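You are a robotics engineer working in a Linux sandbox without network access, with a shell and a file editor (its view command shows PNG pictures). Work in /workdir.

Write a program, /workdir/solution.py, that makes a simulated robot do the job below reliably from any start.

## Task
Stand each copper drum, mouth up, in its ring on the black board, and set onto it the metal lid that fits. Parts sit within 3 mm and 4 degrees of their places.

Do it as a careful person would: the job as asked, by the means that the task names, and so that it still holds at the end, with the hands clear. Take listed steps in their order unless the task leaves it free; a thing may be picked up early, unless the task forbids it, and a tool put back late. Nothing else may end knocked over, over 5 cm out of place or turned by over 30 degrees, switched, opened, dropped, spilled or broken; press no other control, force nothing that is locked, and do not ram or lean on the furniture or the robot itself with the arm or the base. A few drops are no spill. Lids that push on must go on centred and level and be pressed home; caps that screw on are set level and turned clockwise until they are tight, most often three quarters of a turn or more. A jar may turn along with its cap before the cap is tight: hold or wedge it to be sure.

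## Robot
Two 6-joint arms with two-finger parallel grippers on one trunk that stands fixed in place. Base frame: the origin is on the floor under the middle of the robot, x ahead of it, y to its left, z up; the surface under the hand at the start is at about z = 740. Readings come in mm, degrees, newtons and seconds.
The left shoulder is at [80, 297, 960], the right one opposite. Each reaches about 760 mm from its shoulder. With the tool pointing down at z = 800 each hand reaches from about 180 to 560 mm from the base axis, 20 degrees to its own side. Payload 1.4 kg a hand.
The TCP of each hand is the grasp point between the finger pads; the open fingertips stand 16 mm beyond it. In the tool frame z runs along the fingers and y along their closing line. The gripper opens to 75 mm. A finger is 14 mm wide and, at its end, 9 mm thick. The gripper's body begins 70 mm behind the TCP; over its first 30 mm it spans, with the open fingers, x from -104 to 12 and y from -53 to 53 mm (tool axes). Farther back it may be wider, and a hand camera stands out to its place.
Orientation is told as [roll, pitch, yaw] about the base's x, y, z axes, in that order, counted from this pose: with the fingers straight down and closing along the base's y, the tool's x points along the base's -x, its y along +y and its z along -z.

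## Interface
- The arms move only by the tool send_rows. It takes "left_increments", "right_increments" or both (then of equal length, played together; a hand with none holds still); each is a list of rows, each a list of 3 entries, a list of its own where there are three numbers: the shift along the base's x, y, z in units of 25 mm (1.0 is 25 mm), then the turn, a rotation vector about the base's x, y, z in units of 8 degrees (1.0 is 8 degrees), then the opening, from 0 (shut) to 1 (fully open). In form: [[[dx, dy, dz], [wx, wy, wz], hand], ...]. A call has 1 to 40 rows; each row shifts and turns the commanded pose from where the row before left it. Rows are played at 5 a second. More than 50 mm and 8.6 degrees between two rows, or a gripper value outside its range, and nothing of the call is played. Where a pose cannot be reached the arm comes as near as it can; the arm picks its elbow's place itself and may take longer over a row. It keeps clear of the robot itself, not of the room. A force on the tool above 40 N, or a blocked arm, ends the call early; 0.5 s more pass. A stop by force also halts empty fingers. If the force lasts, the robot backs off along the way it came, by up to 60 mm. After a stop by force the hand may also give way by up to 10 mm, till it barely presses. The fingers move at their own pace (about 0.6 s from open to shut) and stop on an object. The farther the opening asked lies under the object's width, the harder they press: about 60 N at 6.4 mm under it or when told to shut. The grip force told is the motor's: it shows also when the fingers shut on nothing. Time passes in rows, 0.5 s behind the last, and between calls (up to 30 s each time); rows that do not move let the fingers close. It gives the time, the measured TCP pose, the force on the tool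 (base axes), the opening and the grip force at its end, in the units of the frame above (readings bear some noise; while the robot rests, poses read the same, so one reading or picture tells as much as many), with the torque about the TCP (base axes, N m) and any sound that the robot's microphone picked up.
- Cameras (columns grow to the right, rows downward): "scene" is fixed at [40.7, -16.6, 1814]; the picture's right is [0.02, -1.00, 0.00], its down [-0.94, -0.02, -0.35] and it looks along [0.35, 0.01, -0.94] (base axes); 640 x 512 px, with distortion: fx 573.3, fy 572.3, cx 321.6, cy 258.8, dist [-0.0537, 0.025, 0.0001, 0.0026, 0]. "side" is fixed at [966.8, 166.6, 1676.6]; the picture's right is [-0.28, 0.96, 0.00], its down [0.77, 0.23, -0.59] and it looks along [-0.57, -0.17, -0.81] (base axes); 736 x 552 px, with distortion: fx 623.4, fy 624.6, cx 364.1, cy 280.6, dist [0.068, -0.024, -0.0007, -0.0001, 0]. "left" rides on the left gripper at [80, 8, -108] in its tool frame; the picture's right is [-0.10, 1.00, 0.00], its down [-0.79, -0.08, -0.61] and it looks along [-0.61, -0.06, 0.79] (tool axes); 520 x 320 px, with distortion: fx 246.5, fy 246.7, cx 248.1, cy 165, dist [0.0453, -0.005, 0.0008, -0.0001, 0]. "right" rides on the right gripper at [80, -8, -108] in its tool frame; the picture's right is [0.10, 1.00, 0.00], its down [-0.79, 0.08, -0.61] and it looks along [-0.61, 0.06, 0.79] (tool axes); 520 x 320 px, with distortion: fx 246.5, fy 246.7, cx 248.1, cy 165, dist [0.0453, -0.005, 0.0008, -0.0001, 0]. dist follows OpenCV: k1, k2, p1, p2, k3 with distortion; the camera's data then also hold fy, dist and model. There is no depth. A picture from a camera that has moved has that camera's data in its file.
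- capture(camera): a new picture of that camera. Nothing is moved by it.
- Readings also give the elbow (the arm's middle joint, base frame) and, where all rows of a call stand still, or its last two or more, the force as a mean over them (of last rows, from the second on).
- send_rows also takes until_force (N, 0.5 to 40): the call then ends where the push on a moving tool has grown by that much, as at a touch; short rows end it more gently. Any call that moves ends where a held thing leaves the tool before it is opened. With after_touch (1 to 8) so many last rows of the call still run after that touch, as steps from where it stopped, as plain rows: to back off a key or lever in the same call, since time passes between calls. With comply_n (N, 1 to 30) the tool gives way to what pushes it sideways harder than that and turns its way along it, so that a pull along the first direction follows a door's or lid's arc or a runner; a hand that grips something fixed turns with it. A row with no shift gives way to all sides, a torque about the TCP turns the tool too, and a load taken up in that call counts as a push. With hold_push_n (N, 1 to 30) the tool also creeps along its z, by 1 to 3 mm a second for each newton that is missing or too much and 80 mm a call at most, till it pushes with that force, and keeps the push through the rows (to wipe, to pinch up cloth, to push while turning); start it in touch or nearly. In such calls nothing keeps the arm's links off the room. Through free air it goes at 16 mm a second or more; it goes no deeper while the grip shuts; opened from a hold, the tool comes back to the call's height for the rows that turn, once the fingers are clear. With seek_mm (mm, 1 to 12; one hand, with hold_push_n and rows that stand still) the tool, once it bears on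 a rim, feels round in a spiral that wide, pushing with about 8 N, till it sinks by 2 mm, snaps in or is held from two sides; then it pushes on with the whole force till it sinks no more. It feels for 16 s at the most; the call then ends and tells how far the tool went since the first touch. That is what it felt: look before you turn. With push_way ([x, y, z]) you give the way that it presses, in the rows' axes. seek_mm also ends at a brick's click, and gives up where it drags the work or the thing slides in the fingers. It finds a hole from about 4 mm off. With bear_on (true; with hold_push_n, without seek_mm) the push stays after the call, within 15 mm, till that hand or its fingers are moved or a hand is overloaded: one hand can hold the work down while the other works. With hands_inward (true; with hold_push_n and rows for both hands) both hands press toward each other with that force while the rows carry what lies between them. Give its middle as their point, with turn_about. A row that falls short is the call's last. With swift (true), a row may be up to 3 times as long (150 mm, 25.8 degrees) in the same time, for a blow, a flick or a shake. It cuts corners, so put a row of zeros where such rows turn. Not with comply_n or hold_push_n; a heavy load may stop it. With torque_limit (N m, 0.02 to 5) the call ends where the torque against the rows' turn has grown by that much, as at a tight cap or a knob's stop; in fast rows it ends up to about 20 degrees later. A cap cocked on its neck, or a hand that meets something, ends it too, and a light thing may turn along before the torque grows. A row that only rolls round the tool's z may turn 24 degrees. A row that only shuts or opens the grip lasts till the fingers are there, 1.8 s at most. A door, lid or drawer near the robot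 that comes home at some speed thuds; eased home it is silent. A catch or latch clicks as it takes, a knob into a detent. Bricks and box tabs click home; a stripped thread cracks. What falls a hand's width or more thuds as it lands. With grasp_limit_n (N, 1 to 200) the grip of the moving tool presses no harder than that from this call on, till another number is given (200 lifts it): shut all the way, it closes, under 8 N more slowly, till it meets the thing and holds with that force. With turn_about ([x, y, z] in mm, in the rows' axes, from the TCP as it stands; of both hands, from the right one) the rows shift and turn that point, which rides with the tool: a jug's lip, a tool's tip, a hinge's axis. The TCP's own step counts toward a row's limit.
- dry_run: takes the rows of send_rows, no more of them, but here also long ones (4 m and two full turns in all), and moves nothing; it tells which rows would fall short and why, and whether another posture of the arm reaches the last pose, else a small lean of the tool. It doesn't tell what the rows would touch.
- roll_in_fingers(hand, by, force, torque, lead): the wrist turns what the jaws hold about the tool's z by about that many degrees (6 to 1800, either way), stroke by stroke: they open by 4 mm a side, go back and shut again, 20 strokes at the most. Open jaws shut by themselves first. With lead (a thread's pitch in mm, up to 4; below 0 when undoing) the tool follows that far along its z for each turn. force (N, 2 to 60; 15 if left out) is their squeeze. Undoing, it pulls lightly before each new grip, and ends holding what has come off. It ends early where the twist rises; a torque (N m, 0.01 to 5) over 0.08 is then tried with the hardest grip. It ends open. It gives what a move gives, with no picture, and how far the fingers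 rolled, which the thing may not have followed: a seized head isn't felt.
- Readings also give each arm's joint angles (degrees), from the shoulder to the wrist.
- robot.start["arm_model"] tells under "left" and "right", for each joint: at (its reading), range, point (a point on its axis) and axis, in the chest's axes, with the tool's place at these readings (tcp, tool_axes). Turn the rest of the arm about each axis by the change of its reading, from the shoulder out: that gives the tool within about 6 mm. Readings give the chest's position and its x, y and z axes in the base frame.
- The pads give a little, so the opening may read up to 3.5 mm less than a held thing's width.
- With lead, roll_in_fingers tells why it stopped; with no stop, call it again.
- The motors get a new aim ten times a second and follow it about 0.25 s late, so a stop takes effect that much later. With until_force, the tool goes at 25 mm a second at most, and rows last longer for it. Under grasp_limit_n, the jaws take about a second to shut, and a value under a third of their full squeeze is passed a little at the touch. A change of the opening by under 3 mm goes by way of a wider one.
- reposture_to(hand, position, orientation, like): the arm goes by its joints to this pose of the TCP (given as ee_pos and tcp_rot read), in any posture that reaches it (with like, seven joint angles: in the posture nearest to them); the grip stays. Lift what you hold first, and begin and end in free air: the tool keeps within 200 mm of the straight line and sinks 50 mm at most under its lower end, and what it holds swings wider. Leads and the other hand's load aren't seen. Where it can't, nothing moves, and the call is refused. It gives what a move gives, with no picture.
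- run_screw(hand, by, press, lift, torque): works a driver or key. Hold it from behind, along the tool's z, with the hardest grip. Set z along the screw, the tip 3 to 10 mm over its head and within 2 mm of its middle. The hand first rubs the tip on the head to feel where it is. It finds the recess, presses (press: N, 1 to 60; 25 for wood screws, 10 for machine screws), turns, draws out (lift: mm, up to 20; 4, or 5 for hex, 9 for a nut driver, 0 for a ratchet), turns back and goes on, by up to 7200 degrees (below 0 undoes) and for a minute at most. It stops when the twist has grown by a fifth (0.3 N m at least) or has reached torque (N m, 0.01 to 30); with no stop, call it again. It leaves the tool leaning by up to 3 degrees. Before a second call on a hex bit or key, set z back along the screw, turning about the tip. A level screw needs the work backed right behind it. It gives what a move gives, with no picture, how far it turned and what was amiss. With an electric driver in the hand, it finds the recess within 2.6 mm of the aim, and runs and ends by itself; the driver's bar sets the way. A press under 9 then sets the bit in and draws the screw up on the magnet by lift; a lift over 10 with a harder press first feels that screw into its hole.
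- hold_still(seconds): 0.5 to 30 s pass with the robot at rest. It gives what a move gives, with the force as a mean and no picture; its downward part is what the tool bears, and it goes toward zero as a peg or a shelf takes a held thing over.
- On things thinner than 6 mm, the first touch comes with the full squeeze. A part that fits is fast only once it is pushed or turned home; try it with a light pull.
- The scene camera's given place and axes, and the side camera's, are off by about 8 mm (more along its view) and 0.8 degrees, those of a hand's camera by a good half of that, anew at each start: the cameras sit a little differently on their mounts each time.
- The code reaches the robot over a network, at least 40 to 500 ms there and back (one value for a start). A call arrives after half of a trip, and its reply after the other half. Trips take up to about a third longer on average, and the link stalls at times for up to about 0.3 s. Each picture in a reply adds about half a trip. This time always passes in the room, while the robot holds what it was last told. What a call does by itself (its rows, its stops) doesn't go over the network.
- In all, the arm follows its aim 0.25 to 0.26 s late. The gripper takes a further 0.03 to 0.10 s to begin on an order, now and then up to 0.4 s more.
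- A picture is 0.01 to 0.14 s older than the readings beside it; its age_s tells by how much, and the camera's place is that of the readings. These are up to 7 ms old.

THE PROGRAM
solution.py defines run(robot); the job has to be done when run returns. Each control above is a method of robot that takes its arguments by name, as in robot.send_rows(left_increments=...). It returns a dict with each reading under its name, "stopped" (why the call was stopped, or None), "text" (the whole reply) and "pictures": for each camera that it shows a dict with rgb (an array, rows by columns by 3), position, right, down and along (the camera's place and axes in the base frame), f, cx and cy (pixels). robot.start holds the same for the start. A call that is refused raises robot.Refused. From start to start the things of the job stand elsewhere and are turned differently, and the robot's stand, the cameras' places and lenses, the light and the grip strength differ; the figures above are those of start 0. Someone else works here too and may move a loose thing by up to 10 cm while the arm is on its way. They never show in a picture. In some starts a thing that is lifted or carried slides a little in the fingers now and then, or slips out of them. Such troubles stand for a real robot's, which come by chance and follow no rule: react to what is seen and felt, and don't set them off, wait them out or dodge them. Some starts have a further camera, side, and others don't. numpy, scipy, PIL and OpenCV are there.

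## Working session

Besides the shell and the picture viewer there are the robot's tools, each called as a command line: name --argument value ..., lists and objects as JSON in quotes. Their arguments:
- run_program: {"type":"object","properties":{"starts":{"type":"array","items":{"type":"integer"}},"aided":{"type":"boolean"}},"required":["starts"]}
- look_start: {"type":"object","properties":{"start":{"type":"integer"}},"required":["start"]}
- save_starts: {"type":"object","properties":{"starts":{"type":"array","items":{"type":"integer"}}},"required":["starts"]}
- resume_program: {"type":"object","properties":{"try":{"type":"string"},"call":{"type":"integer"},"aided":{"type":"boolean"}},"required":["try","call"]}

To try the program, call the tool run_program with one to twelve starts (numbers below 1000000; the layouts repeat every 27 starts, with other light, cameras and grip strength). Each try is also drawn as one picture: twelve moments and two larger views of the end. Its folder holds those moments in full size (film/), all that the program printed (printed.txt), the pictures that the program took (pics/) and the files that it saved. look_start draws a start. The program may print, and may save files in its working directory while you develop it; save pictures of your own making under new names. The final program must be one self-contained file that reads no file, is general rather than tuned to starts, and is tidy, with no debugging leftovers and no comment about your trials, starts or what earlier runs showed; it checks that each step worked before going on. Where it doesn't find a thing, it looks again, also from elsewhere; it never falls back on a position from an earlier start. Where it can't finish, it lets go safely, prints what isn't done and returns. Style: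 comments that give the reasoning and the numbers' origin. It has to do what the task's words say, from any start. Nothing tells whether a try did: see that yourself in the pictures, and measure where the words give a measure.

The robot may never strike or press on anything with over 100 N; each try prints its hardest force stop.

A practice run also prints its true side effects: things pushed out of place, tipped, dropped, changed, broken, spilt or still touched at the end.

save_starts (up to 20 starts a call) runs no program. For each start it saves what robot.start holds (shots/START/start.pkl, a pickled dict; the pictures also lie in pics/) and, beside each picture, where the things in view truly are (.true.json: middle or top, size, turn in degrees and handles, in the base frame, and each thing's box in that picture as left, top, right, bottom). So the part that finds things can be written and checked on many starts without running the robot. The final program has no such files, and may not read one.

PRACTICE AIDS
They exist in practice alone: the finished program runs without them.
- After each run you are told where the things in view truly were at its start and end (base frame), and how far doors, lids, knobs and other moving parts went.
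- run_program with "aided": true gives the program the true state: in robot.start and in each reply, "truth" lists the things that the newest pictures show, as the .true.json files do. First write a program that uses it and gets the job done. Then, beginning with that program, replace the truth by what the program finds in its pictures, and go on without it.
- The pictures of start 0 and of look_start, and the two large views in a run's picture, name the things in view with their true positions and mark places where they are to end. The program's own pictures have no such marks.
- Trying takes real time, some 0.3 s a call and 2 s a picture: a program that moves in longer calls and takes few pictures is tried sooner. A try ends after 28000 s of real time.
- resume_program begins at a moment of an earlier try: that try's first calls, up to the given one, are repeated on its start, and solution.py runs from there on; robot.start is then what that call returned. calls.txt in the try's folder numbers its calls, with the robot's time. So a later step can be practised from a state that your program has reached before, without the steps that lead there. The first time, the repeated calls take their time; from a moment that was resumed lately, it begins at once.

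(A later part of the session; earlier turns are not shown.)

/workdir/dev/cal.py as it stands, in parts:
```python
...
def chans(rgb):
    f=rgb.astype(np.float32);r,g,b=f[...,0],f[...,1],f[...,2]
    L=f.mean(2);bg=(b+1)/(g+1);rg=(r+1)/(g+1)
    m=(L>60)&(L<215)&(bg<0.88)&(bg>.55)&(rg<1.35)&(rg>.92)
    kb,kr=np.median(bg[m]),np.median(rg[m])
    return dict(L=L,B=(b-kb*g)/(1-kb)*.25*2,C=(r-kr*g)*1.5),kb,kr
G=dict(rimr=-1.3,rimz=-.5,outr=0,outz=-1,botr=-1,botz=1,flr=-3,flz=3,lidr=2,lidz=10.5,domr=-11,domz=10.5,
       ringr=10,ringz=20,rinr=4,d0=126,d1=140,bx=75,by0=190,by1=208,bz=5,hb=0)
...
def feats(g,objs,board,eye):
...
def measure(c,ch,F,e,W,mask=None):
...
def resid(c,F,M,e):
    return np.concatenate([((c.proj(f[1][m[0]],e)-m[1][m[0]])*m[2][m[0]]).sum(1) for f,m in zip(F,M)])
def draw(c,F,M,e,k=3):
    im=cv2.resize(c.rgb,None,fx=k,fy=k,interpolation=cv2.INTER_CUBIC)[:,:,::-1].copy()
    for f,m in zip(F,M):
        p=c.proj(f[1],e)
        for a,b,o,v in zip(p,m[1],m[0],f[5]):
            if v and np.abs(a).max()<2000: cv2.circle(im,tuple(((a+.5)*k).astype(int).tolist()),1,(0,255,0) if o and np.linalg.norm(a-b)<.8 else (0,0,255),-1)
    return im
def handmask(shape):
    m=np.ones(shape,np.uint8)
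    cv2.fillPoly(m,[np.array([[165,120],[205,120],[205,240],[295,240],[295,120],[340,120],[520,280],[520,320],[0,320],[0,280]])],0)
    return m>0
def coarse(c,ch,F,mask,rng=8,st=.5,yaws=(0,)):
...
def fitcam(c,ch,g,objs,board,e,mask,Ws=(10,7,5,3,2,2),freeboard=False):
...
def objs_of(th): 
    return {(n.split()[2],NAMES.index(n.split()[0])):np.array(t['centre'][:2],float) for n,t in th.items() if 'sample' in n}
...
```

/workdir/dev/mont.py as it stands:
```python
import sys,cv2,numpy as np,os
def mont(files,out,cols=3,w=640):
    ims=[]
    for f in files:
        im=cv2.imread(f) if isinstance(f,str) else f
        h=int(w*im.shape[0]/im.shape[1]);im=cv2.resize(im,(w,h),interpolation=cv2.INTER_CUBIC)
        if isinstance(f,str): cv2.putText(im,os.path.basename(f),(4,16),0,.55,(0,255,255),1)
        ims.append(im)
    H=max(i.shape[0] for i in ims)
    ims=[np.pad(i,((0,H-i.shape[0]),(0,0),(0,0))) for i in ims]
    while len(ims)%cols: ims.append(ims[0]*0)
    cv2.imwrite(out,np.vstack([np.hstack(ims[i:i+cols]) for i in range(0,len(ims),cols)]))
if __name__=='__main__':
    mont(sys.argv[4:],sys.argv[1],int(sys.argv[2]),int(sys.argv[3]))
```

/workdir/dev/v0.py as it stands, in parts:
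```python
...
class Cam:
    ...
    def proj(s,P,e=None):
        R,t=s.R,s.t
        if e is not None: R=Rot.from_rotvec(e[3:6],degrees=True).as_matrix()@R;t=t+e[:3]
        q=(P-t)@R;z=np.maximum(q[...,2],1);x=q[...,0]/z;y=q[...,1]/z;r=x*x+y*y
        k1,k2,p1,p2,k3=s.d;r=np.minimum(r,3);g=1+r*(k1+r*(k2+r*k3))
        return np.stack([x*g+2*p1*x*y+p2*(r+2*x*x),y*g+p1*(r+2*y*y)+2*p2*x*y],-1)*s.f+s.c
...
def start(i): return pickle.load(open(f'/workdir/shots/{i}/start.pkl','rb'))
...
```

View /workdir/pics/a.png

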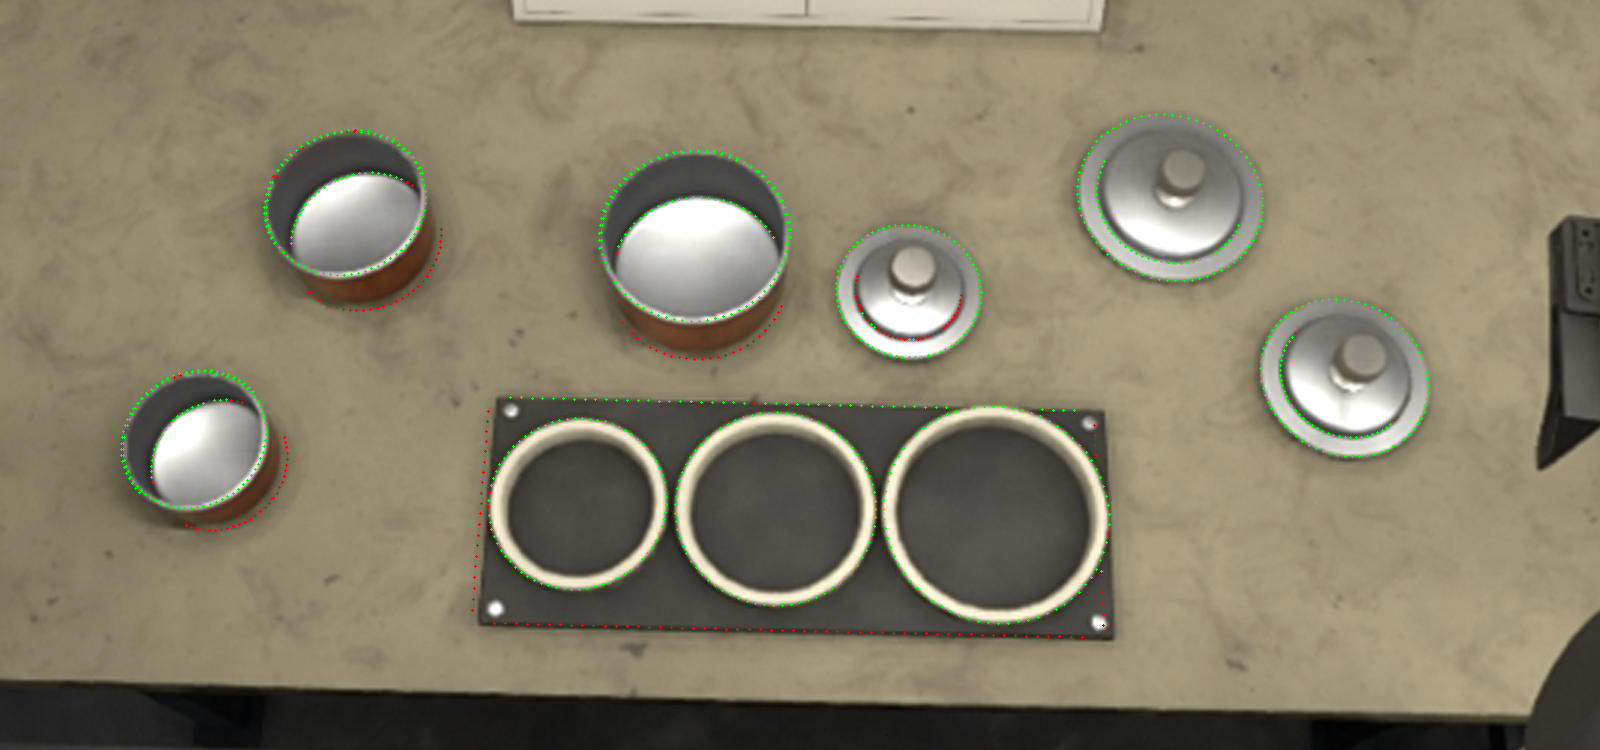

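```bash
cd /workdir; cat > dev/cal2.py <<'E'
import sys;sys.path.insert(0,'/workdir/dev')
from cal import *
from mont import mont
np.set_printoptions(suppress=True,linewidth=200)
G.update(by0=185,by1=215,bx=76,botr=-3,botz=4)
log=pickle.load(open('runs/003_start0/log.pkl','rb'));th={t['name']:t for t in log[0][1]['truth']}
board=np.array([338,-18.9,0.]);V=[]
for k,r in log[1:]:
    for t in r.get('truth',[]): th[t['name']]=t
    if not r['pictures']: last=r;continue
    nm=list(r['pictures'])[0];c=Cam(r['pictures'][nm]);ch,kb,kr=chans(c.rgb);objs=objs_of(th);mask=None if nm=='scene' else handmask(ch['L'].shape)
    F=feats(G,objs,board,c.t);best=None
    for e in coarse(c,ch,F,mask,*((2,.25) if nm=='scene' else (7,.7)))[:3]:
        x,n,F,M=fitcam(c,ch,G,objs,board,e,mask,Ws=(12,10,8,6,4,3,2) if nm!='scene' else (4,3,2))
        if best is None or n>best[1]: best=(x,n,F,M)
    V.append(dict(c=c,ch=ch,objs=objs,mask=mask,e=best[0],nm=nm,r=last));print(len(V)-1,nm,best[0].round(1),best[1],round(kb,2),round(kr,2),flush=True)
pickle.dump(V,open('dev/V.pkl','wb'))
E
time python3 dev/cal2.py
```

```text
0 left [-23.1  -0.8   4.8   0.2  -4.3   0.6] 203 0.79 1.09
1 right [ -2.4   1.2 -14.2   2.9  -1.8  -4.9] 225 0.79 1.13
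2 scene [-5.  -0.2 -3.5 -0.2  0.3  0. ] 972 0.81 1.08
3 right [ 3.1 -0.2 -0.9  0.3  1.7 -5.3] 346 0.78 1.13
4 right [ 3.3 -0.1 -0.8  0.3  1.8 -5.3] 349 0.78 1.13
5 right [ 3.5  0.7 -1.3 -0.1  1.9 -5.4] 233 0.78 1.13
6 right [ 1.7 -1.  -3.1  0.   1.1 -5.3] 135 0.78 1.13
7 right [ 3.  -1.1 -2.2  0.1  1.6 -5.5] 122 0.78 1.13
8 right [ 2.8 -0.6 -2.3  0.1  1.6 -5.4] 126 0.78 1.13
9 right [ 2.6 -0.1 -2.5  0.1  1.5 -5.4] 116 0.78 1.13
10 right [ 1.5  0.  -2.6  0.1  1.3 -5.4] 117 0.78 1.13
11 right [ 3.8 -1.2 -2.5  0.1  1.9 -5.5] 110 0.78 1.13
12 right [-1.5 -2.8 -3.7 -0.2  1.6 -5.4] 252 0.78 1.13
13 right [ 8.4  0.1 -5.  -1.   1.9 -5.2] 253 0.78 1.13
14 right [ 1.4 -5.1 -3.6  1.1  3.5 -3.9] 207 0.78 1.13
15 right [-3.8  3.8 -5.9 -0.5  2.1 -5.6] 182 0.78 1.14
16 right [-1.1  4.  -3.2 -0.4  1.6 -5.8] 88 0.78 1.13
17 right [ 4.7  3.3  1.5  2.   1.1 -5.4] 143 0.78 1.13
18 right [ 3.4  2.2  1.6  2.4  1.1 -5.3] 87 0.78 1.13
19 right [ 1.7  3.9 -0.9  4.8  0.8 -3.2] 95 0.78 1.13
20 right [  4.5  -5.  -17.4   3.7  -1.3  -1.8] 69 0.78 1.13
21 right [ 0.9 -4.3 -1.1  3.9  1.6 -0.8] 63 0.78 1.13
22 right [ -2.4   3.7 -11.3   2.6  -1.6  -5. ] 238 0.79 1.13
23 left [-12.3   6.9   8.8  -1.1  -1.9   0.7] 241 0.78 1.09
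24 left [-3.4 11.7 13.7 -1.3  0.   0.2] 90 0.79 1.09
25 left [-4.7  8.6  7.9 -1.4 -0.4  0.6] 147 0.78 1.09
26 left [-2.8 17.4  0.1 -2.7 -0.7  0. ] 234 0.78 1.09
27 left [-3.6 15.5  2.4 -2.1 -0.2  0.2] 292 0.79 1.09
28 left [-5.7 11.8  6.1 -1.7  0.   0.2] 305 0.79 1.09
29 left [ 3.3 15.5  2.8 -1.6  0.6  0.5] 189 0.79 1.09
real	3m36.548s
user	3m32.098s
sys	0m0.420s
```

```bash
cd /workdir; cat > dev/cal3.py <<'E'
import sys;sys.path.insert(0,'/workdir/dev')
from cal import *
from mont import mont
np.set_printoptions(suppress=True,linewidth=200)
G.update(by0=185,by1=215,bx=76,botr=-3,botz=4)
V=pickle.load(open('dev/V.pkl','rb'));board=np.array([338,-18.9,0.])
V=[V[i] for i in [0,1,2,3,5,7,12,13,14,15,16,17,18,19,21,22,23,24,25,26,27,28,29]]
keys=list(G);g=np.array([G[k] for k in keys]+list(board),float);g0=g.copy()
for it,W in enumerate([5,4,3,3,2,2,2]):
    S=np.zeros((len(g),len(g)));b=np.zeros(len(g));keep=[];tot=0
    for v in V:
        c=v['c'];D=lambda g:(dict(zip(keys,g)),v['objs'],g[-3:],c.t+v['e'][:3])
        F=feats(*D(g));M=measure(c,v['ch'],F,v['e'],W,v['mask']);r=resid(c,F,M,v['e'])
        Jg=np.stack([(resid(c,feats(*D(g+.01*np.eye(len(g))[i])),M,v['e'])-r)/.01 for i in range(len(g))],1)
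        Je=np.stack([(resid(c,F,M,v['e']+.01*np.eye(6)[i])-r)/.01 for i in range(6)],1)
        w=1/(1+(r/(W/5))**2);tot+=(abs(r)<.7).sum()
        A=Je.T@(w[:,None]*Je)+np.eye(6)*.003;B=Je.T@(w[:,None]*Jg);a=Je.T@(w*r)+.003*v['e'];Ai=np.linalg.inv(A)
        S+=Jg.T@(w[:,None]*Jg)-B.T@Ai@B;b+=Jg.T@(w*r)-B.T@Ai@a;keep.append((Ai,B,a))
    d=-np.linalg.solve(S+np.eye(len(g))*.05,b+.05*(g-g0))*1.3;g=g+d
    for v,(Ai,B,a) in zip(V,keep): v['e']=v['e']-Ai@(a*1.3+B@d)
    print(tot,{k:round(float(x),1) for k,x in zip(keys,g)},g[-3:].round(1))
ims=[]
for v in V:
    c=v['c'];F=feats(dict(zip(keys,g)),v['objs'],g[-3:],c.t+v['e'][:3]);M=measure(c,v['ch'],F,v['e'],2,v['mask']);ims.append(draw(c,F,M,v['e'],2));print(v['nm'],v['e'].round(1),v['r'].get(v['nm']+'_joint angles'))
mont([ims[i] for i in [0,1,5,10,13,22]],'pics/a.png',2,1000)
pickle.dump((V,dict(zip(keys,g)),g[-3:]),open('dev/V2.pkl','wb'))
E
time python3 dev/cal3.py
```

```text
5169 {'rimr': -1.5, 'rimz': -1.5, 'outr': -0.7, 'outz': -1.7, 'botr': -4.4, 'botz': 6.2, 'flr': -5.8, 'flz': 5.7, 'lidr': 1.7, 'lidz': 7.1, 'domr': -9.5, 'domz': 9.0, 'ringr': 9.1, 'ringz': 22.5, 'rinr': 2.2, 'd0': 124.7, 'd1': 138.8, 'bx': 76.2, 'by0': 186.1, 'by1': 215.4, 'bz': 4.5, 'hb': 0.4} [337.  -18.7  -0. ]
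6921 {'rimr': -1.6, 'rimz': -1.6, 'outr': -0.6, 'outz': -1.7, 'botr': -4.2, 'botz': 6.0, 'flr': -5.4, 'flz': 5.3, 'lidr': 1.7, 'lidz': 6.9, 'domr': -9.4, 'domz': 8.5, 'ringr': 9.1, 'ringz': 23.0, 'rinr': 2.4, 'd0': 124.5, 'd1': 138.5, 'bx': 76.2, 'by0': 185.5, 'by1': 214.8, 'bz': 5.0, 'hb': 0.6} [336.8 -18.3  -0.1]
7131 {'rimr': -1.6, 'rimz': -1.6, 'outr': -0.7, 'outz': -1.6, 'botr': -4.3, 'botz': 6.0, 'flr': -5.4, 'flz': 5.4, 'lidr': 1.7, 'lidz': 6.9, 'domr': -9.4, 'domz': 8.4, 'ringr': 9.1, 'ringz': 22.9, 'rinr': 2.4, 'd0': 124.6, 'd1': 138.5, 'bx': 76.1, 'by0': 185.6, 'by1': 214.9, 'bz': 5.1, 'hb': 0.5} [336.8 -18.3  -0.1]
7146 {'rimr': -1.6, 'rimz': -1.6, 'outr': -0.7, 'outz': -1.6, 'botr': -4.3, 'botz': 6.0, 'flr': -5.5, 'flz': 5.5, 'lidr': 1.7, 'lidz': 6.9, 'domr': -9.4, 'domz': 8.4, 'ringr': 9.1, 'ringz': 22.9, 'rinr': 2.4, 'd0': 124.6, 'd1': 138.6, 'bx': 76.1, 'by0': 185.6, 'by1': 214.9, 'bz': 5.1, 'hb': 0.5} [336.8 -18.3  -0.1]
7165 {'rimr': -1.7, 'rimz': -1.7, 'outr': -0.7, 'outz': -1.4, 'botr': -4.4, 'botz': 6.0, 'flr': -5.5, 'flz': 5.6, 'lidr': 1.7, 'lidz': 7.0, 'domr': -9.4, 'domz': 8.3, 'ringr': 9.1, 'ringz': 22.9, 'rinr': 2.4, 'd0': 124.6, 'd1': 138.6, 'bx': 76.1, 'by0': 185.6, 'by1': 214.9, 'bz': 5.1, 'hb': 0.4} [336.8 -18.3  -0.1]
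7139 {'rimr': -1.7, 'rimz': -1.7, 'outr': -0.7, 'outz': -1.4, 'botr': -4.4, 'botz': 5.9, 'flr': -5.5, 'flz': 5.6, 'lidr': 1.7, 'lidz': 7.0, 'domr': -9.4, 'domz': 8.3, 'ringr': 9.1, 'ringz': 22.9, 'rinr': 2.4, 'd0': 124.6, 'd1': 138.6, 'bx': 76.1, 'by0': 185.6, 'by1': 214.9, 'bz': 5.1, 'hb': 0.4} [336.8 -18.3  -0.1]
7136 {'rimr': -1.7, 'rimz': -1.7, 'outr': -0.7, 'outz': -1.4, 'botr': -4.4, 'botz': 5.9, 'flr': -5.5, 'flz': 5.7, 'lidr': 1.7, 'lidz': 7.0, 'domr': -9.4, 'domz': 8.2, 'ringr': 9.1, 'ringz': 22.9, 'rinr': 2.4, 'd0': 124.6, 'd1': 138.6, 'bx': 76.1, 'by0': 185.6, 'by1': 214.9, 'bz': 5.1, 'hb': 0.4} [336.8 -18.3  -0.1]
left [-9.5  9.2  3.3 -1.5 -2.4  0.1] [-27.8, 10.2, 0.0, 88.5, 81.3, 90.5, -27.7]
right [ 4.   5.  -3.   2.5  0.  -5.3] [-27.6, 10.3, 0.0, 89.3, 80.0, 90.3, -27.3]
scene [-1.4  1.5 -5.3 -0.2  0.5 -0.1] None
right [ 5.4  1.3 -0.5  0.3  2.3 -5.4] [28.8, 26.0, 0.0, 79.4, 74.2, 89.6, 28.6]
right [ 4.4  0.4 -0.4  0.3  2.4 -5.3] [28.8, 30.0, 0.0, 90.7, 58.7, 89.6, 28.8]
right [ 4.4  0.1 -0.4  0.2  2.3 -5.4] [29.0, 34.0, 0.0, 96.7, 48.8, 89.5, 28.8]
right [ 1.2 -0.9 -2.7 -0.4  2.4 -5.5] [41.7, 43.0, 0.0, 63.4, 73.3, 89.7, 12.2]
right [10.3 -1.7 -3.2 -0.5  2.6 -5.1] [37.3, 35.4, 0.0, 77.6, 68.1, 89.9, 76.5]
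right [ 0.1 -2.7 -3.8  1.1  3.6 -4.3] [40.0, 26.7, 0.0, 91.6, 38.3, 94.6, 9.7]
right [-0.2 -0.4 -6.5  0.2  3.1 -5.3] [23.9, 68.6, 0.0, 24.0, 85.7, 90.0, 4.1]
right [ 1.4 -0.7 -4.2  0.5  2.6 -5.4] [23.9, 69.6, 0.0, 35.5, 75.9, 90.1, 4.0]
right [ 5.4  2.3 -2.4  2.2  1.3 -5.3] [-12.1, 39.9, 0.0, 77.5, 62.9, 90.2, -12.1]
right [ 3.4  1.3 -2.8  2.6  1.  -5.2] [-12.2, 42.2, 0.0, 83.5, 53.5, 90.2, -12.2]
right [ 2.4  3.5 -4.9  4.8  0.8 -3.1] [-17.0, 17.1, 0.0, 131.2, -0.9, 80.6, -14.0]
right [-0.2 -0.6 -6.2  3.3  1.  -1.5] [1.8, 35.3, 0.0, 100.6, 8.7, 90.6, 1.4]
right [ 4.3  5.2 -3.5  2.5  0.1 -5.3] [-27.6, 10.9, 0.0, 89.6, 80.3, 89.6, -27.7]
left [-11.    9.    5.2  -1.6  -1.9   0.5] [-7.8, 18.5, 0.0, 100.3, 60.5, 90.2, -7.9]
left [-0.4 18.6  7.3 -2.7 -0.3 -1. ] [-7.6, 25.1, 0.0, 108.7, 45.6, 90.2, -7.7]
left [-5.9 10.6  5.8 -1.7 -0.7  0.4] [3.5, 52.9, 0.0, 54.6, 72.1, 90.0, 3.4]
left [-2.6 14.7  3.1 -2.2 -0.1  0.3] [26.9, 52.4, 0.0, 54.1, 73.3, 89.8, -2.6]
left [-2.  14.   4.1 -1.9  0.3  0.3] [37.3, 37.8, 0.0, 73.8, 69.3, 89.7, 7.3]
left [-5.  11.2  6.7 -1.6  0.3  0.2] [40.9, 43.7, 0.0, 62.0, 73.7, 89.8, 40.7]
left [ 2.7 15.3  2.8 -1.7  0.7  0.4] [46.0, 49.4, 0.0, 67.0, 63.0, 89.9, -13.4]
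real	0m46.201s
user	0m45.186s
sys	0m0.674s
```

View /workdir/pics/a.png

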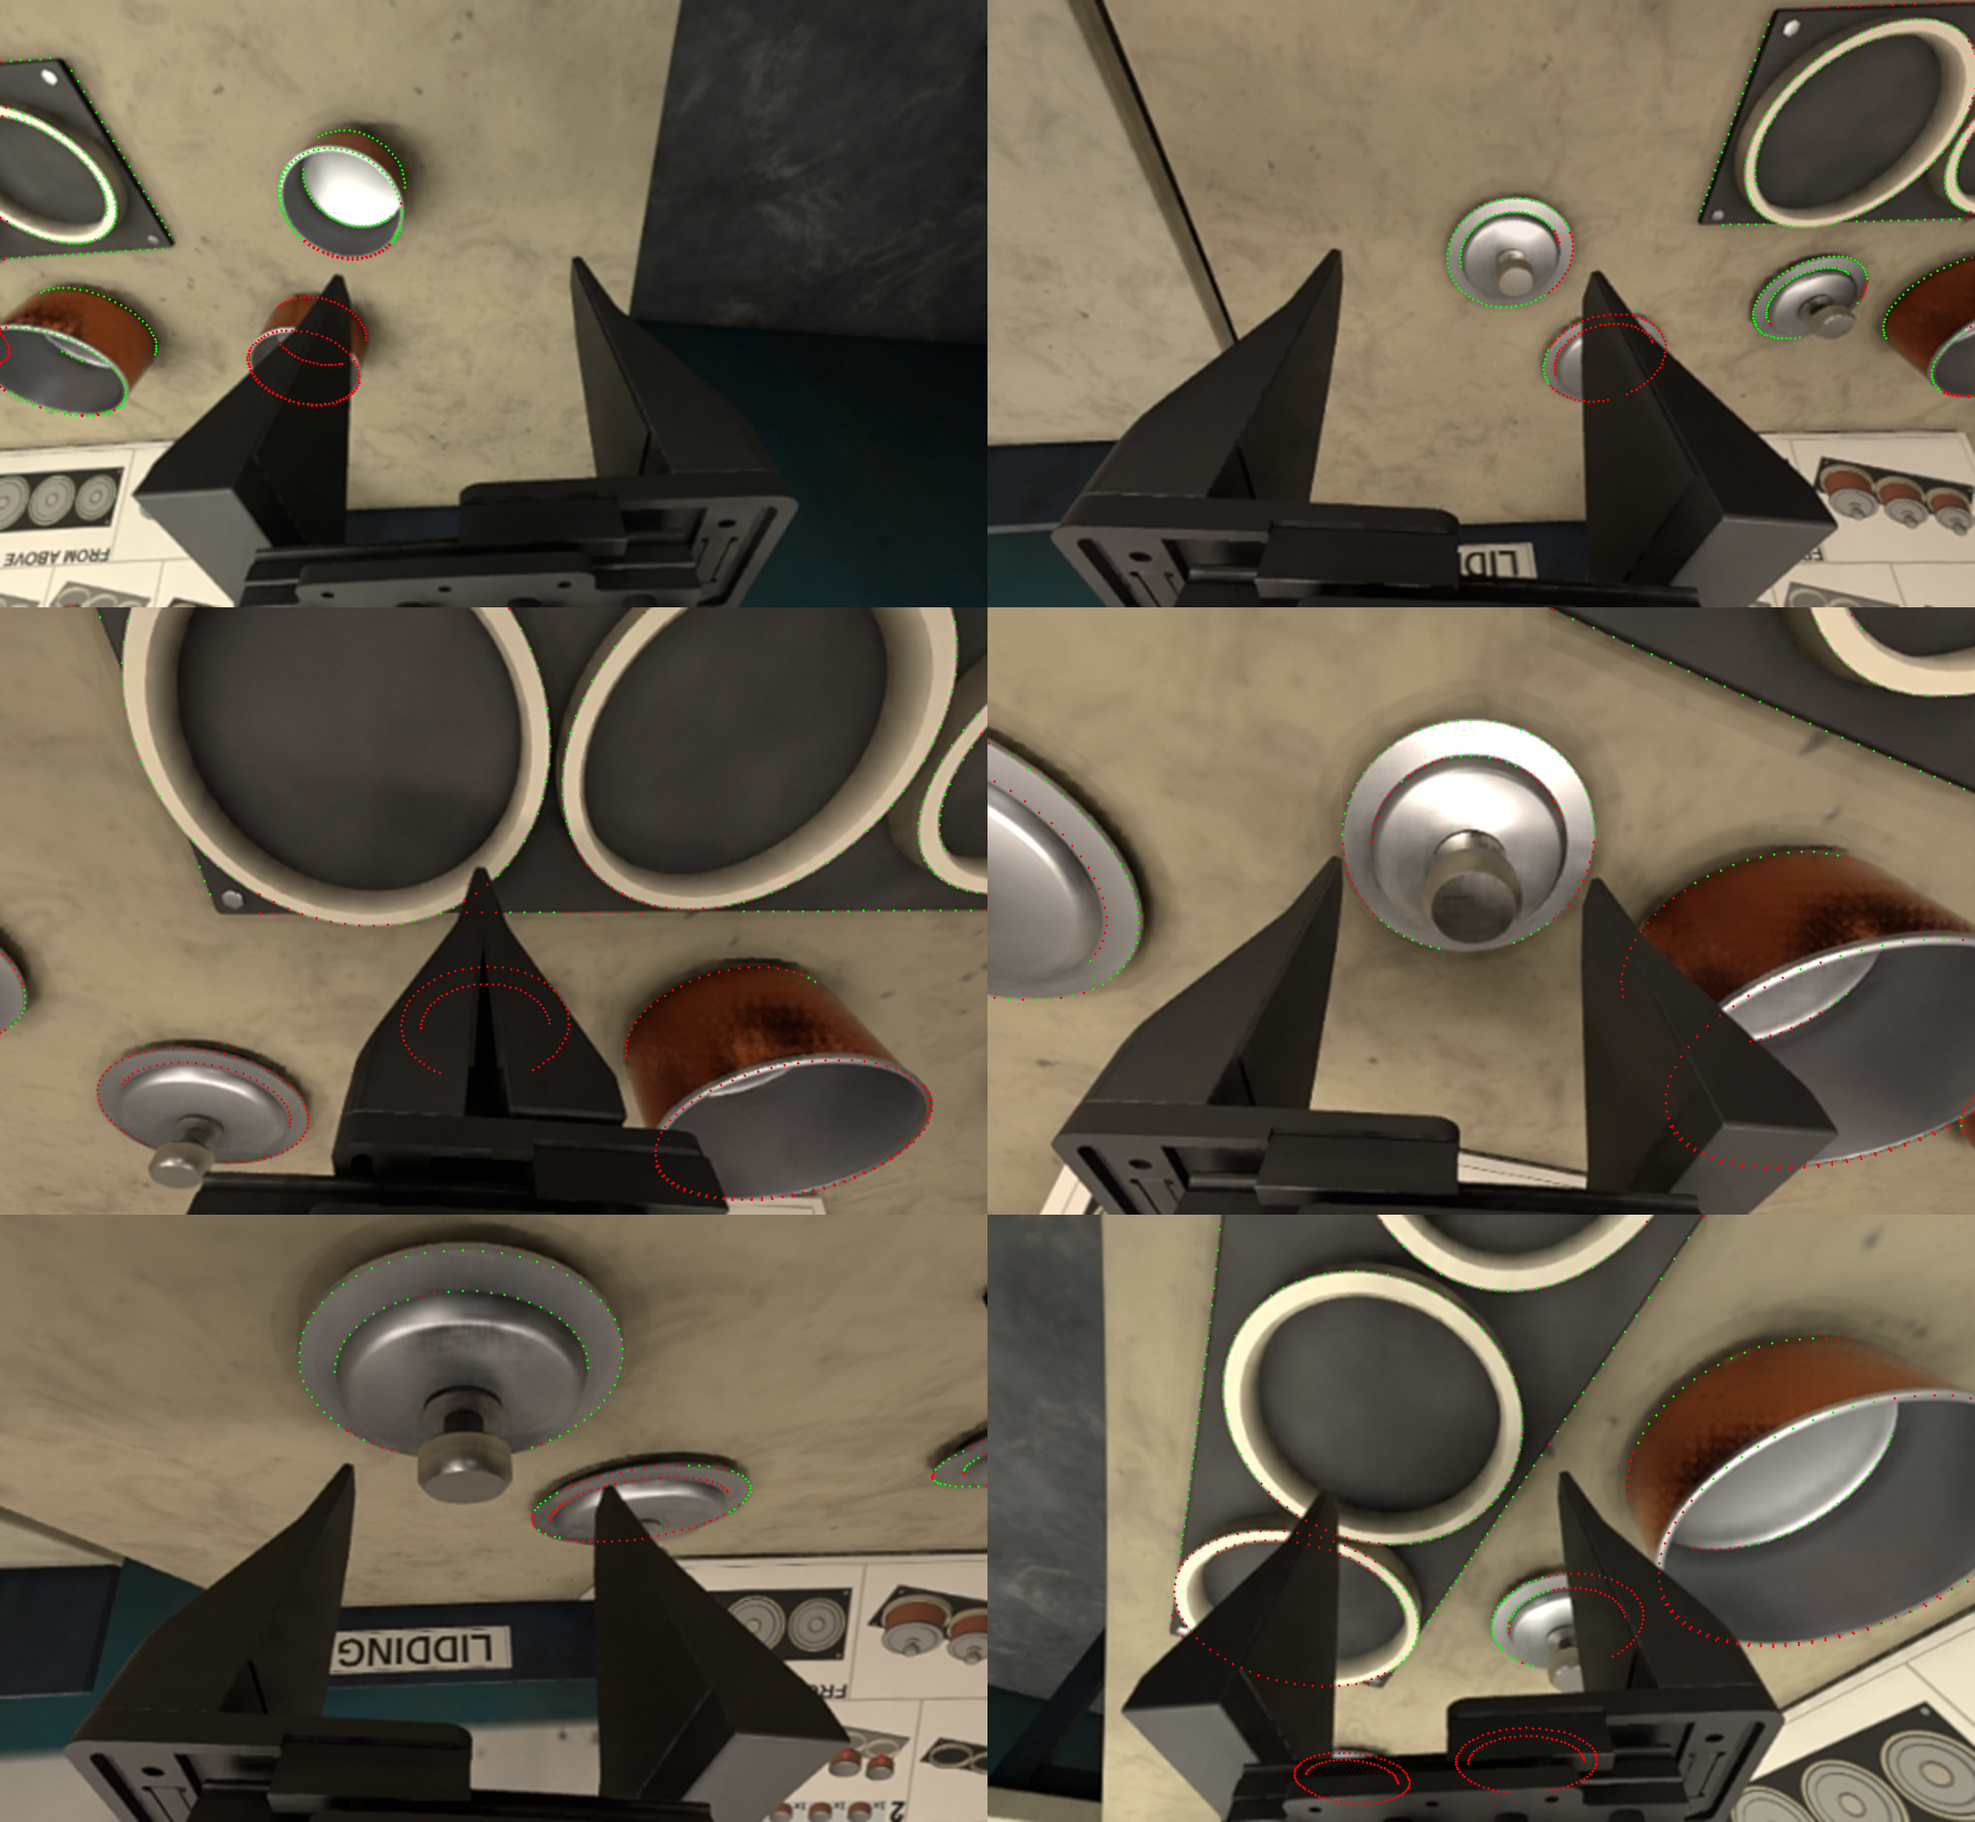

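```bash
cd /workdir; cat > dev/kin2.py <<'E'
import sys;sys.path.insert(0,'/workdir/dev')
from cal import *
np.set_printoptions(suppress=True,linewidth=200)
V,g,board=pickle.load(open('dev/V2.pkl','rb'))
log=pickle.load(open('runs/003_start0/log.pkl','rb'));s=log[0][1];J=[0,1,3,4,5,6]
R0=np.diag([-1.,1,-1])
def fk(h,q):
    m=s['arm_model'][h];P=np.array(m['point'])[J];A=np.array(m['axis'])[J];at=np.array(m['at'])[J];T=np.eye(4);T[2,3]=960
    for i in range(6):
        R=Rot.from_rotvec(A[i]/np.linalg.norm(A[i])*np.radians(q[i]-at[i])).as_matrix();M=np.eye(4);M[:3,:3]=R;M[:3,3]=P[i]-R@P[i];T=T@M
    M=np.eye(4);M[:3,:3]=Rot.from_matrix(np.array(m['tool_axes']).T).as_matrix();M[:3,3]=m['tcp'];return T@M
def pose(r,h):
    M=np.eye(4);M[:3,:3]=Rot.from_euler('xyz',r[h+'_tcp_rot'],degrees=True).as_matrix()@R0;M[:3,3]=r[h+'_ee_pos'];return M
def d6(A,B): return np.r_[A[:3,3]-B[:3,3],Rot.from_matrix(A[:3,:3]@B[:3,:3].T).as_rotvec(degrees=True)]
def T6(e):
    M=np.eye(4);M[:3,:3]=Rot.from_rotvec(e[3:],degrees=True).as_matrix();M[:3,3]=e[:3];return M
for h in('left','right'):
    W=[v for v in V if v['nm']==h];D=[]
    for v in W:
        q=np.array(v['r'][h+'_joint angles'])[J];c=v['c'];C=np.eye(4);C[:3,:3]=c.R;C[:3,3]=c.t
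        Ct=np.eye(4);Ct[:3,:3]=T6(v['e'])[:3,:3]@c.R;Ct[:3,3]=c.t+v['e'][:3]
        X=np.linalg.inv(pose(v['r'],h))@C;D.append((q,Ct,X))
        if v is W[0] or v is W[-1]: print('fk err',d6(fk(h,q),pose(v['r'],h)).round(2),X[:3,3].round(2))
    def f(x): return np.concatenate([d6(fk(h,q+x[:6])@T6(x[6:12])@X,Ct)*[1,1,1,3,3,3] for q,Ct,X in D]+[x[:6]/3,x[6:9]/3,x[9:12]/.3])
    x=least_squares(f,np.zeros(12),loss='soft_l1').x;print(h,x.round(1));print((f(x)[:-12].reshape(-1,6)/[1,1,1,3,3,3]).round(1))
import re
cm=[l for l in open('runs/003_start0/printed.txt') if ' err ' in l];mv=[(k,r) for k,r in log if k in('left','right')];prev={h:np.array(s[h+'_joint angles'])[J] for h in('left','right')}
for l,(h,r) in zip(cm,mv):
    a=[np.array(x.split(),float) for x in re.findall(r'\[([^\]]*)\]',l)[:3]];q=np.array(r[h+'_joint angles'])[J]
    Jm=np.stack([d6(fk(h,q+.01*np.eye(6)[i]),fk(h,q))/.01 for i in range(6)],1)
    print(h[0],(q-prev[h]).round(1),np.linalg.solve(Jm,np.r_[a[1],a[2]]).round(2));prev[h]=q
E
python3 dev/kin2.py
```

```text
fk err [-0.01 -0.19 -0.08 -0.06  0.04 -0.  ] [  79.76    6.77 -107.07]
fk err [ 0.31  0.18 -0.61  0.02 -0.04 -0.01] [  78.96    7.04 -105.93]
left [-0.9 -0.1 -0.5  0.3 -1.7 -0.6  7.7  6.5 -3.7  0.1 -0.6 -0. ]
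[[-0.9 -0.4 -0.3  0.   0.8  0.1]
 [ 2.4  0.9 -0.9 -0.1  0.8 -0.2]
 [-7.5 -8.7 -3.8  0.9 -0.7  1.3]
 [-2.2  1.2 -0.9 -0.1 -0.2 -0.2]
 [ 0.5  0.1  1.4  0.2  0.2 -0.1]
 [ 0.7 -0.7  1.2 -0.   0.1  0. ]
 [-0.3 -1.4  0.5  0.  -0.1  0. ]
 [ 2.8 -1.2  0.4 -0.1  0.1 -0.1]]
fk err [-0.31  0.09 -0.18  0.05  0.08  0.  ] [  80.2    -7.27 -107.96]
fk err [ 0.1   0.04  0.24  0.03 -0.08  0.  ] [  80.35   -7.34 -107.96]
right [-0.9  1.3 -0.7  1.8 -2.   4.2 -5.8 -5.5  0.9  0.2 -0.8  0. ]
[[-1.4 -2.3 -0.3  0.3  0.5  0. ]
 [-0.1  0.7  0.2  0.   0.   0.3]
 [ 0.5  1.2 -0.8 -0.1  0.1 -0.1]
 [-0.1  1.  -0.6  0.1  0.1  0.2]
 [ 1.4  2.9  0.   0.3  0.   0.3]
 [-1.9 -0.5  0.4 -0.2  0.1 -0.1]
 [ 1.5  4.   1.4  0.3 -0.6  0.1]
 [ 1.6 -0.2  1.9  0.7 -0.8  0.1]
 [-0.7  0.3 -0.8  0.3 -0.3  0.1]
 [-4.2 -0.7 -2.3  0.  -0.  -0. ]
 [-2.8  0.5 -1.4 -0.3  0.2 -0. ]
 [-2.7 -0.3  2.1 -0.3  0.4 -0.5]
 [ 0.5  0.7  2.1  0.5  0.8 -1.9]
 [-1.7 -2.4  0.4  0.1  0.4  0. ]]
l [-36.1   7.4  -6.4  -0.9   0.1 -35.9] [ 0.03 -0.71  0.43  0.23  0.54  0.13]
r [-11.4   3.4 -12.6   8.3   0.1 -11.3] [ 0.26 -0.59  1.15 -1.06  0.31  0.56]
r [56.4 15.7 -9.9 -5.8 -0.7 55.9] [-0.16 -1.13  1.82 -1.02 -0.39 -0.26]
r [ 0.   0.   0.  -0.1  0.   0. ] [-0.13 -1.12  1.8  -1.06 -0.48 -0.32]
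r [  0.    4.   11.3 -15.4   0.    0.2] [-0.1  -0.34 -0.75  0.4  -0.42 -0.2 ]
r [ 0.1  4.   5.7 -9.7 -0.1  0. ] [ 0.01 -0.54 -0.61  0.55 -0.47 -0.08]
r [ 0.1  0.   0.3 -0.2  0.   0. ] [ 0.06 -0.56 -0.14  0.19 -0.52 -0.03]
r [-0.1  0.   0.   0.   0.   0. ] [-0.   -0.74  0.18  0.1  -0.43  0.  ]
r [-0.1  0.6 -0.2  0.1  0.2  0. ] [ 0.06 -0.5   0.51  0.01 -0.36  0.06]
r [-0.1  0.3 -0.6  0.  -0.1  0. ] [ 0.19 -0.65  0.64 -0.32 -0.39  0.29]
r [ 0.2 -0.1  0.5 -0.3  0.   0. ] [-0.09  0.29 -0.47  0.07 -0.4  -0.09]
r [ 12.8   8.2 -33.   24.7   0.1 -16.6] [-0.1  -0.41  0.43 -0.42 -0.3   0.4 ]
r [-4.4 -7.6 14.2 -5.2  0.2 64.3] [ 0.26  1.18 -0.68  0.58 -0.06 -0.54]
r [  2.7  -8.7  14.  -29.8   4.7 -66.8] [-0.23  0.97 -0.41  0.67  0.22  0.42]
r [-16.1  41.9 -67.6  47.4  -4.6  -5.6] [ 0.09 -7.03 12.99 -7.7   0.02  0.29]
r [ 0.   1.  11.5 -9.8  0.1 -0.1] [ 0.03  0.16  1.73 -0.87  0.09  0.14]
r [-36.  -29.7  42.  -13.    0.1 -16.1] [ 0.26  0.65  0.5  -0.9   0.26  0.26]
r [-0.1  2.3  6.  -9.4  0.  -0.1] [ 0.16 -0.86  0.12 -0.03  0.25  0.16]
r [ -4.8 -25.1  47.7 -54.4  -9.6  -1.8] [ 0.17  1.17 -0.87  0.87  0.33  0.23]
r [19.3 -3.  -2.1  3.9 10.3 15.7] [-0.4   1.05  0.49 -0.35 -0.71 -0.61]
r [ -0.5  21.2 -28.5   5.7  -0.3  -0.3] [-0.21 -0.94  0.5   0.03 -0.53 -0.25]
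r [-29.4 -24.4 -11.   71.6  -1.  -29.1] [ 0.26  0.07  1.51 -0.73 -0.34  0.15]
l [ 20.    8.3  11.8 -20.8  -0.3  19.8] [-0.11 -1.07  0.42 -0.09  0.2  -0.21]
l [  0.2   6.6   8.4 -14.9   0.    0.2] [ 0.09 -0.49 -0.01 -0.14  0.22 -0.01]
l [ 11.1  27.8 -54.1  26.5  -0.2  11.1] [-0.42 -0.9   1.15 -0.55  0.02 -0.42]
l [23.4 -0.5 -0.5  1.2 -0.2 -6. ] [-0.53 -0.34  0.84 -0.81 -0.18  0.07]
l [ 10.4 -14.6  19.7  -4.   -0.1   9.9] [-0.46  1.22 -0.62  0.28 -0.16 -0.46]
l [  3.6   5.9 -11.8   4.4   0.1  33.4] [-0.23 -0.56  0.46 -0.45 -0.19 -0.43]
l [  5.1   5.7   5.  -10.7   0.1 -54.1] [-0.36 -0.5  -0.69  0.62 -0.13  0.24]
```

```bash
cd /workdir; python3 - <<'E'
import cv2,numpy as np
ims=[]
for f in ['012_right','014_right','016_right','056_left']:
    im=cv2.imread(f'runs/003_start0/pics/{f}.png')[110:320,20:480]
    im=(255*(im/255.)**.55).astype(np.uint8)
    im=cv2.resize(im,None,fx=2.1,fy=2.1,interpolation=cv2.INTER_CUBIC)
    for x in range(40,480,20):
        X=int((x-20+.5)*2.1);cv2.line(im,(X,0),(X,440),(0,255,255),1) if x%100==0 else cv2.line(im,(X,0),(X,6),(0,255,255),1)
    for y in range(120,320,20):
        Y=int((y-110+.5)*2.1);cv2.line(im,(0,Y),(966,Y),(0,255,255),1) if y%100==0 else cv2.line(im,(0,Y),(6,Y),(0,255,255),1)
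    ims.append(im)
cv2.imwrite('pics/a.png',np.vstack([np.hstack(ims[:2]),np.hstack(ims[2:])]))
E
```

```text
(no output)
```

View /workdir/pics/a.png

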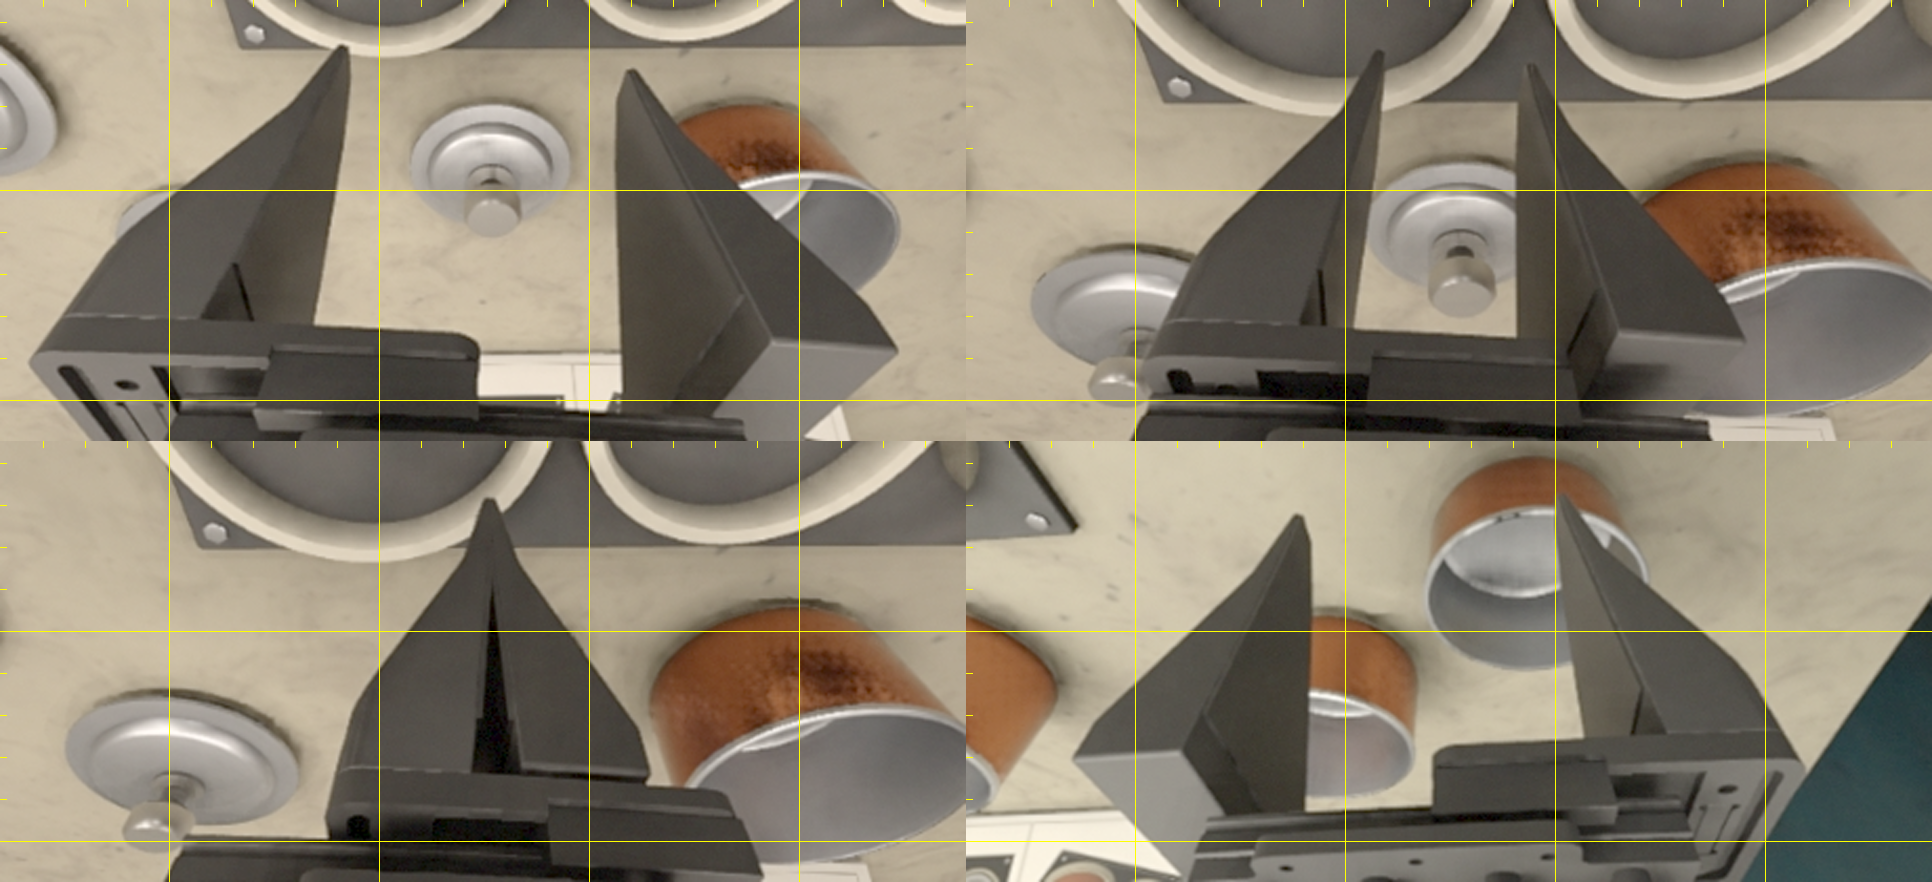

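```bash
cd /workdir; cat > dev/fing.py <<'E'
import sys;sys.path.insert(0,'/workdir/dev')
from v0 import *
np.set_printoptions(suppress=True,linewidth=200,precision=1)
R0=np.diag([-1.,1,-1])
def toolcam(s,h):
    c=Cam(s['pictures'][h]);R=Rot.from_euler('xyz',s[h+'_tcp_rot'],degrees=True).as_matrix()@R0
    c.t=R.T@(c.t-s[h+'_ee_pos']);c.R=R.T@c.R;return c
if __name__=='__main__':
    for i in range(3):
        for h in('left','right'): c=toolcam(start(i),h);print(h,c.t,c.R.round(4).T.tolist())
    c=toolcam(start(0),'right')
    D=dict(apexA=(-1,[(343,45),(413,50),(487,58)]),kneeA=(-1,[(293,102),(374,113),(464,125)]),knee2A=(-1,[(120,232),(239,245),(358,259)]),baseA=(-1,[(30,361),(177,368),(326,371)]),apexB=(1,[(632,70),(565,64),(493,58)]),baseB=(1,[(898,350),(779,342),(650,335)]),inB=(1,[(772,340),(652,331),(522,325)]))
    for k,(s,px) in D.items():
        uv=np.array(px)/2.1+[19.5,109.5]
        r=least_squares(lambda p:(c.proj(np.array([p+[0,s*w/2,0] for w in(75.1,38.4,.2)]))-uv).ravel(),[0,0,0.]);print(k,r.x,r.fun)
    for h in('left','right'):
        A=[]
        for i in range(40):
            c=toolcam(start(i),h);L=cv2.GaussianBlur(c.rgb.astype(np.float32).mean(2),(0,0),.7)
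            m=cv2.morphologyEx((L<62).astype(np.uint8),cv2.MORPH_OPEN,np.ones((2,2)));m[:100]=0
            n,lab=cv2.connectedComponents(m);o=[]
            for x0,x1,seed in((150,215,(215,160)),(290,350,(215,345))):
                ys,xs=np.nonzero((lab==lab[seed])[:,x0:x1]);y=ys.min();o+=[xs[ys<=y+1].mean()+x0,y]
            A.append(o)
        A=np.array(A);ok=(A[:,1]>101)&(A[:,3]>101);A=A[ok];print(h,ok.sum(),np.median(A,0),A.mean(0),A.std(0),'sep',np.percentile(np.hypot(A[:,0]-A[:,2],A[:,1]-A[:,3]),[5,25,50,75,95]))
        m=np.median(A,0).reshape(2,2)
        r=least_squares(lambda p:(c.proj(np.array([[p[0],p[1]-38.7,p[2]],[p[0],p[1]+38.7,p[2]]]))-m).ravel(),[0,0,0.]);print(r.x,r.fun)
E
python3 dev/fing.py
```

```text
left [  79.9    6.7 -107.4] [[-0.0979, 0.9952, -0.0], [-0.7874, -0.0775, -0.6116], [-0.6086, -0.0599, 0.7912]]
right [  80.1   -7.5 -107.8] [[0.0979, 0.9952, -0.0013], [-0.7876, 0.0767, -0.6114], [-0.6084, 0.0609, 0.7913]]
left [  81.6    8.8 -107.3] [[-0.0976, 0.9952, -0.0001], [-0.7873, -0.0773, -0.6117], [-0.6088, -0.0596, 0.7911]]
right [  78.9   -7.6 -108.1] [[0.0991, 0.9951, -0.0008], [-0.7875, 0.078, -0.6113], [-0.6083, 0.0613, 0.7914]]
left [  80.4    8.6 -107.3] [[-0.0974, 0.9952, 0.0008], [-0.7859, -0.0765, -0.6136], [-0.6106, -0.0604, 0.7896]]
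right [  78.9   -7.7 -107.8] [[0.0968, 0.9953, 0.0011], [-0.7865, 0.0772, -0.6128], [-0.61, 0.0584, 0.7902]]
apexA [9.5 1.4 9.9] [-0.2 -0.1  0.4  0.5 -0.2 -0.4]
kneeA [  8.8  -4.1 -16.8] [-0.8  2.3  1.3  0.1 -0.5 -2.5]
knee2A [  7.6 -20.6 -52.8] [-0.3  3.5  0.2  0.   0.1 -3.7]
baseA [  6.8 -21.5 -72. ] [-0.4  1.   0.9 -0.8 -0.4 -0.2]
apexB [9.3 3.  9.9] [ 0.1 -0.1 -0.2  0.1  0.1  0.1]
baseB [ 10.   24.8 -66. ] [ 0.4  0.6 -0.8  0.1  0.4 -0.7]
inB [ 10.4   5.6 -65.9] [ 0.3  0.1 -0.6  0.4  0.3 -0.5]
left 25 [180.8 144.  319.  131. ] [177.1 138.6 319.  129.7] [11.2 13.2  4.9  7.1] sep [130.8 133.5 139.3 147.2 166.2]
[ 6.9  2.6 11.1] [-0.1 -0.7  0.1  0.7]
right 26 [181.8 132.5 320.1 139.5] [180.5 132.6 320.9 135. ] [ 4.5  4.2 10.1 13.3] sep [128.3 133.1 138.2 145.2 166.7]
[ 8.6  0.2 11.1] [ 0.2 -2.3 -0.2  2.4]
```

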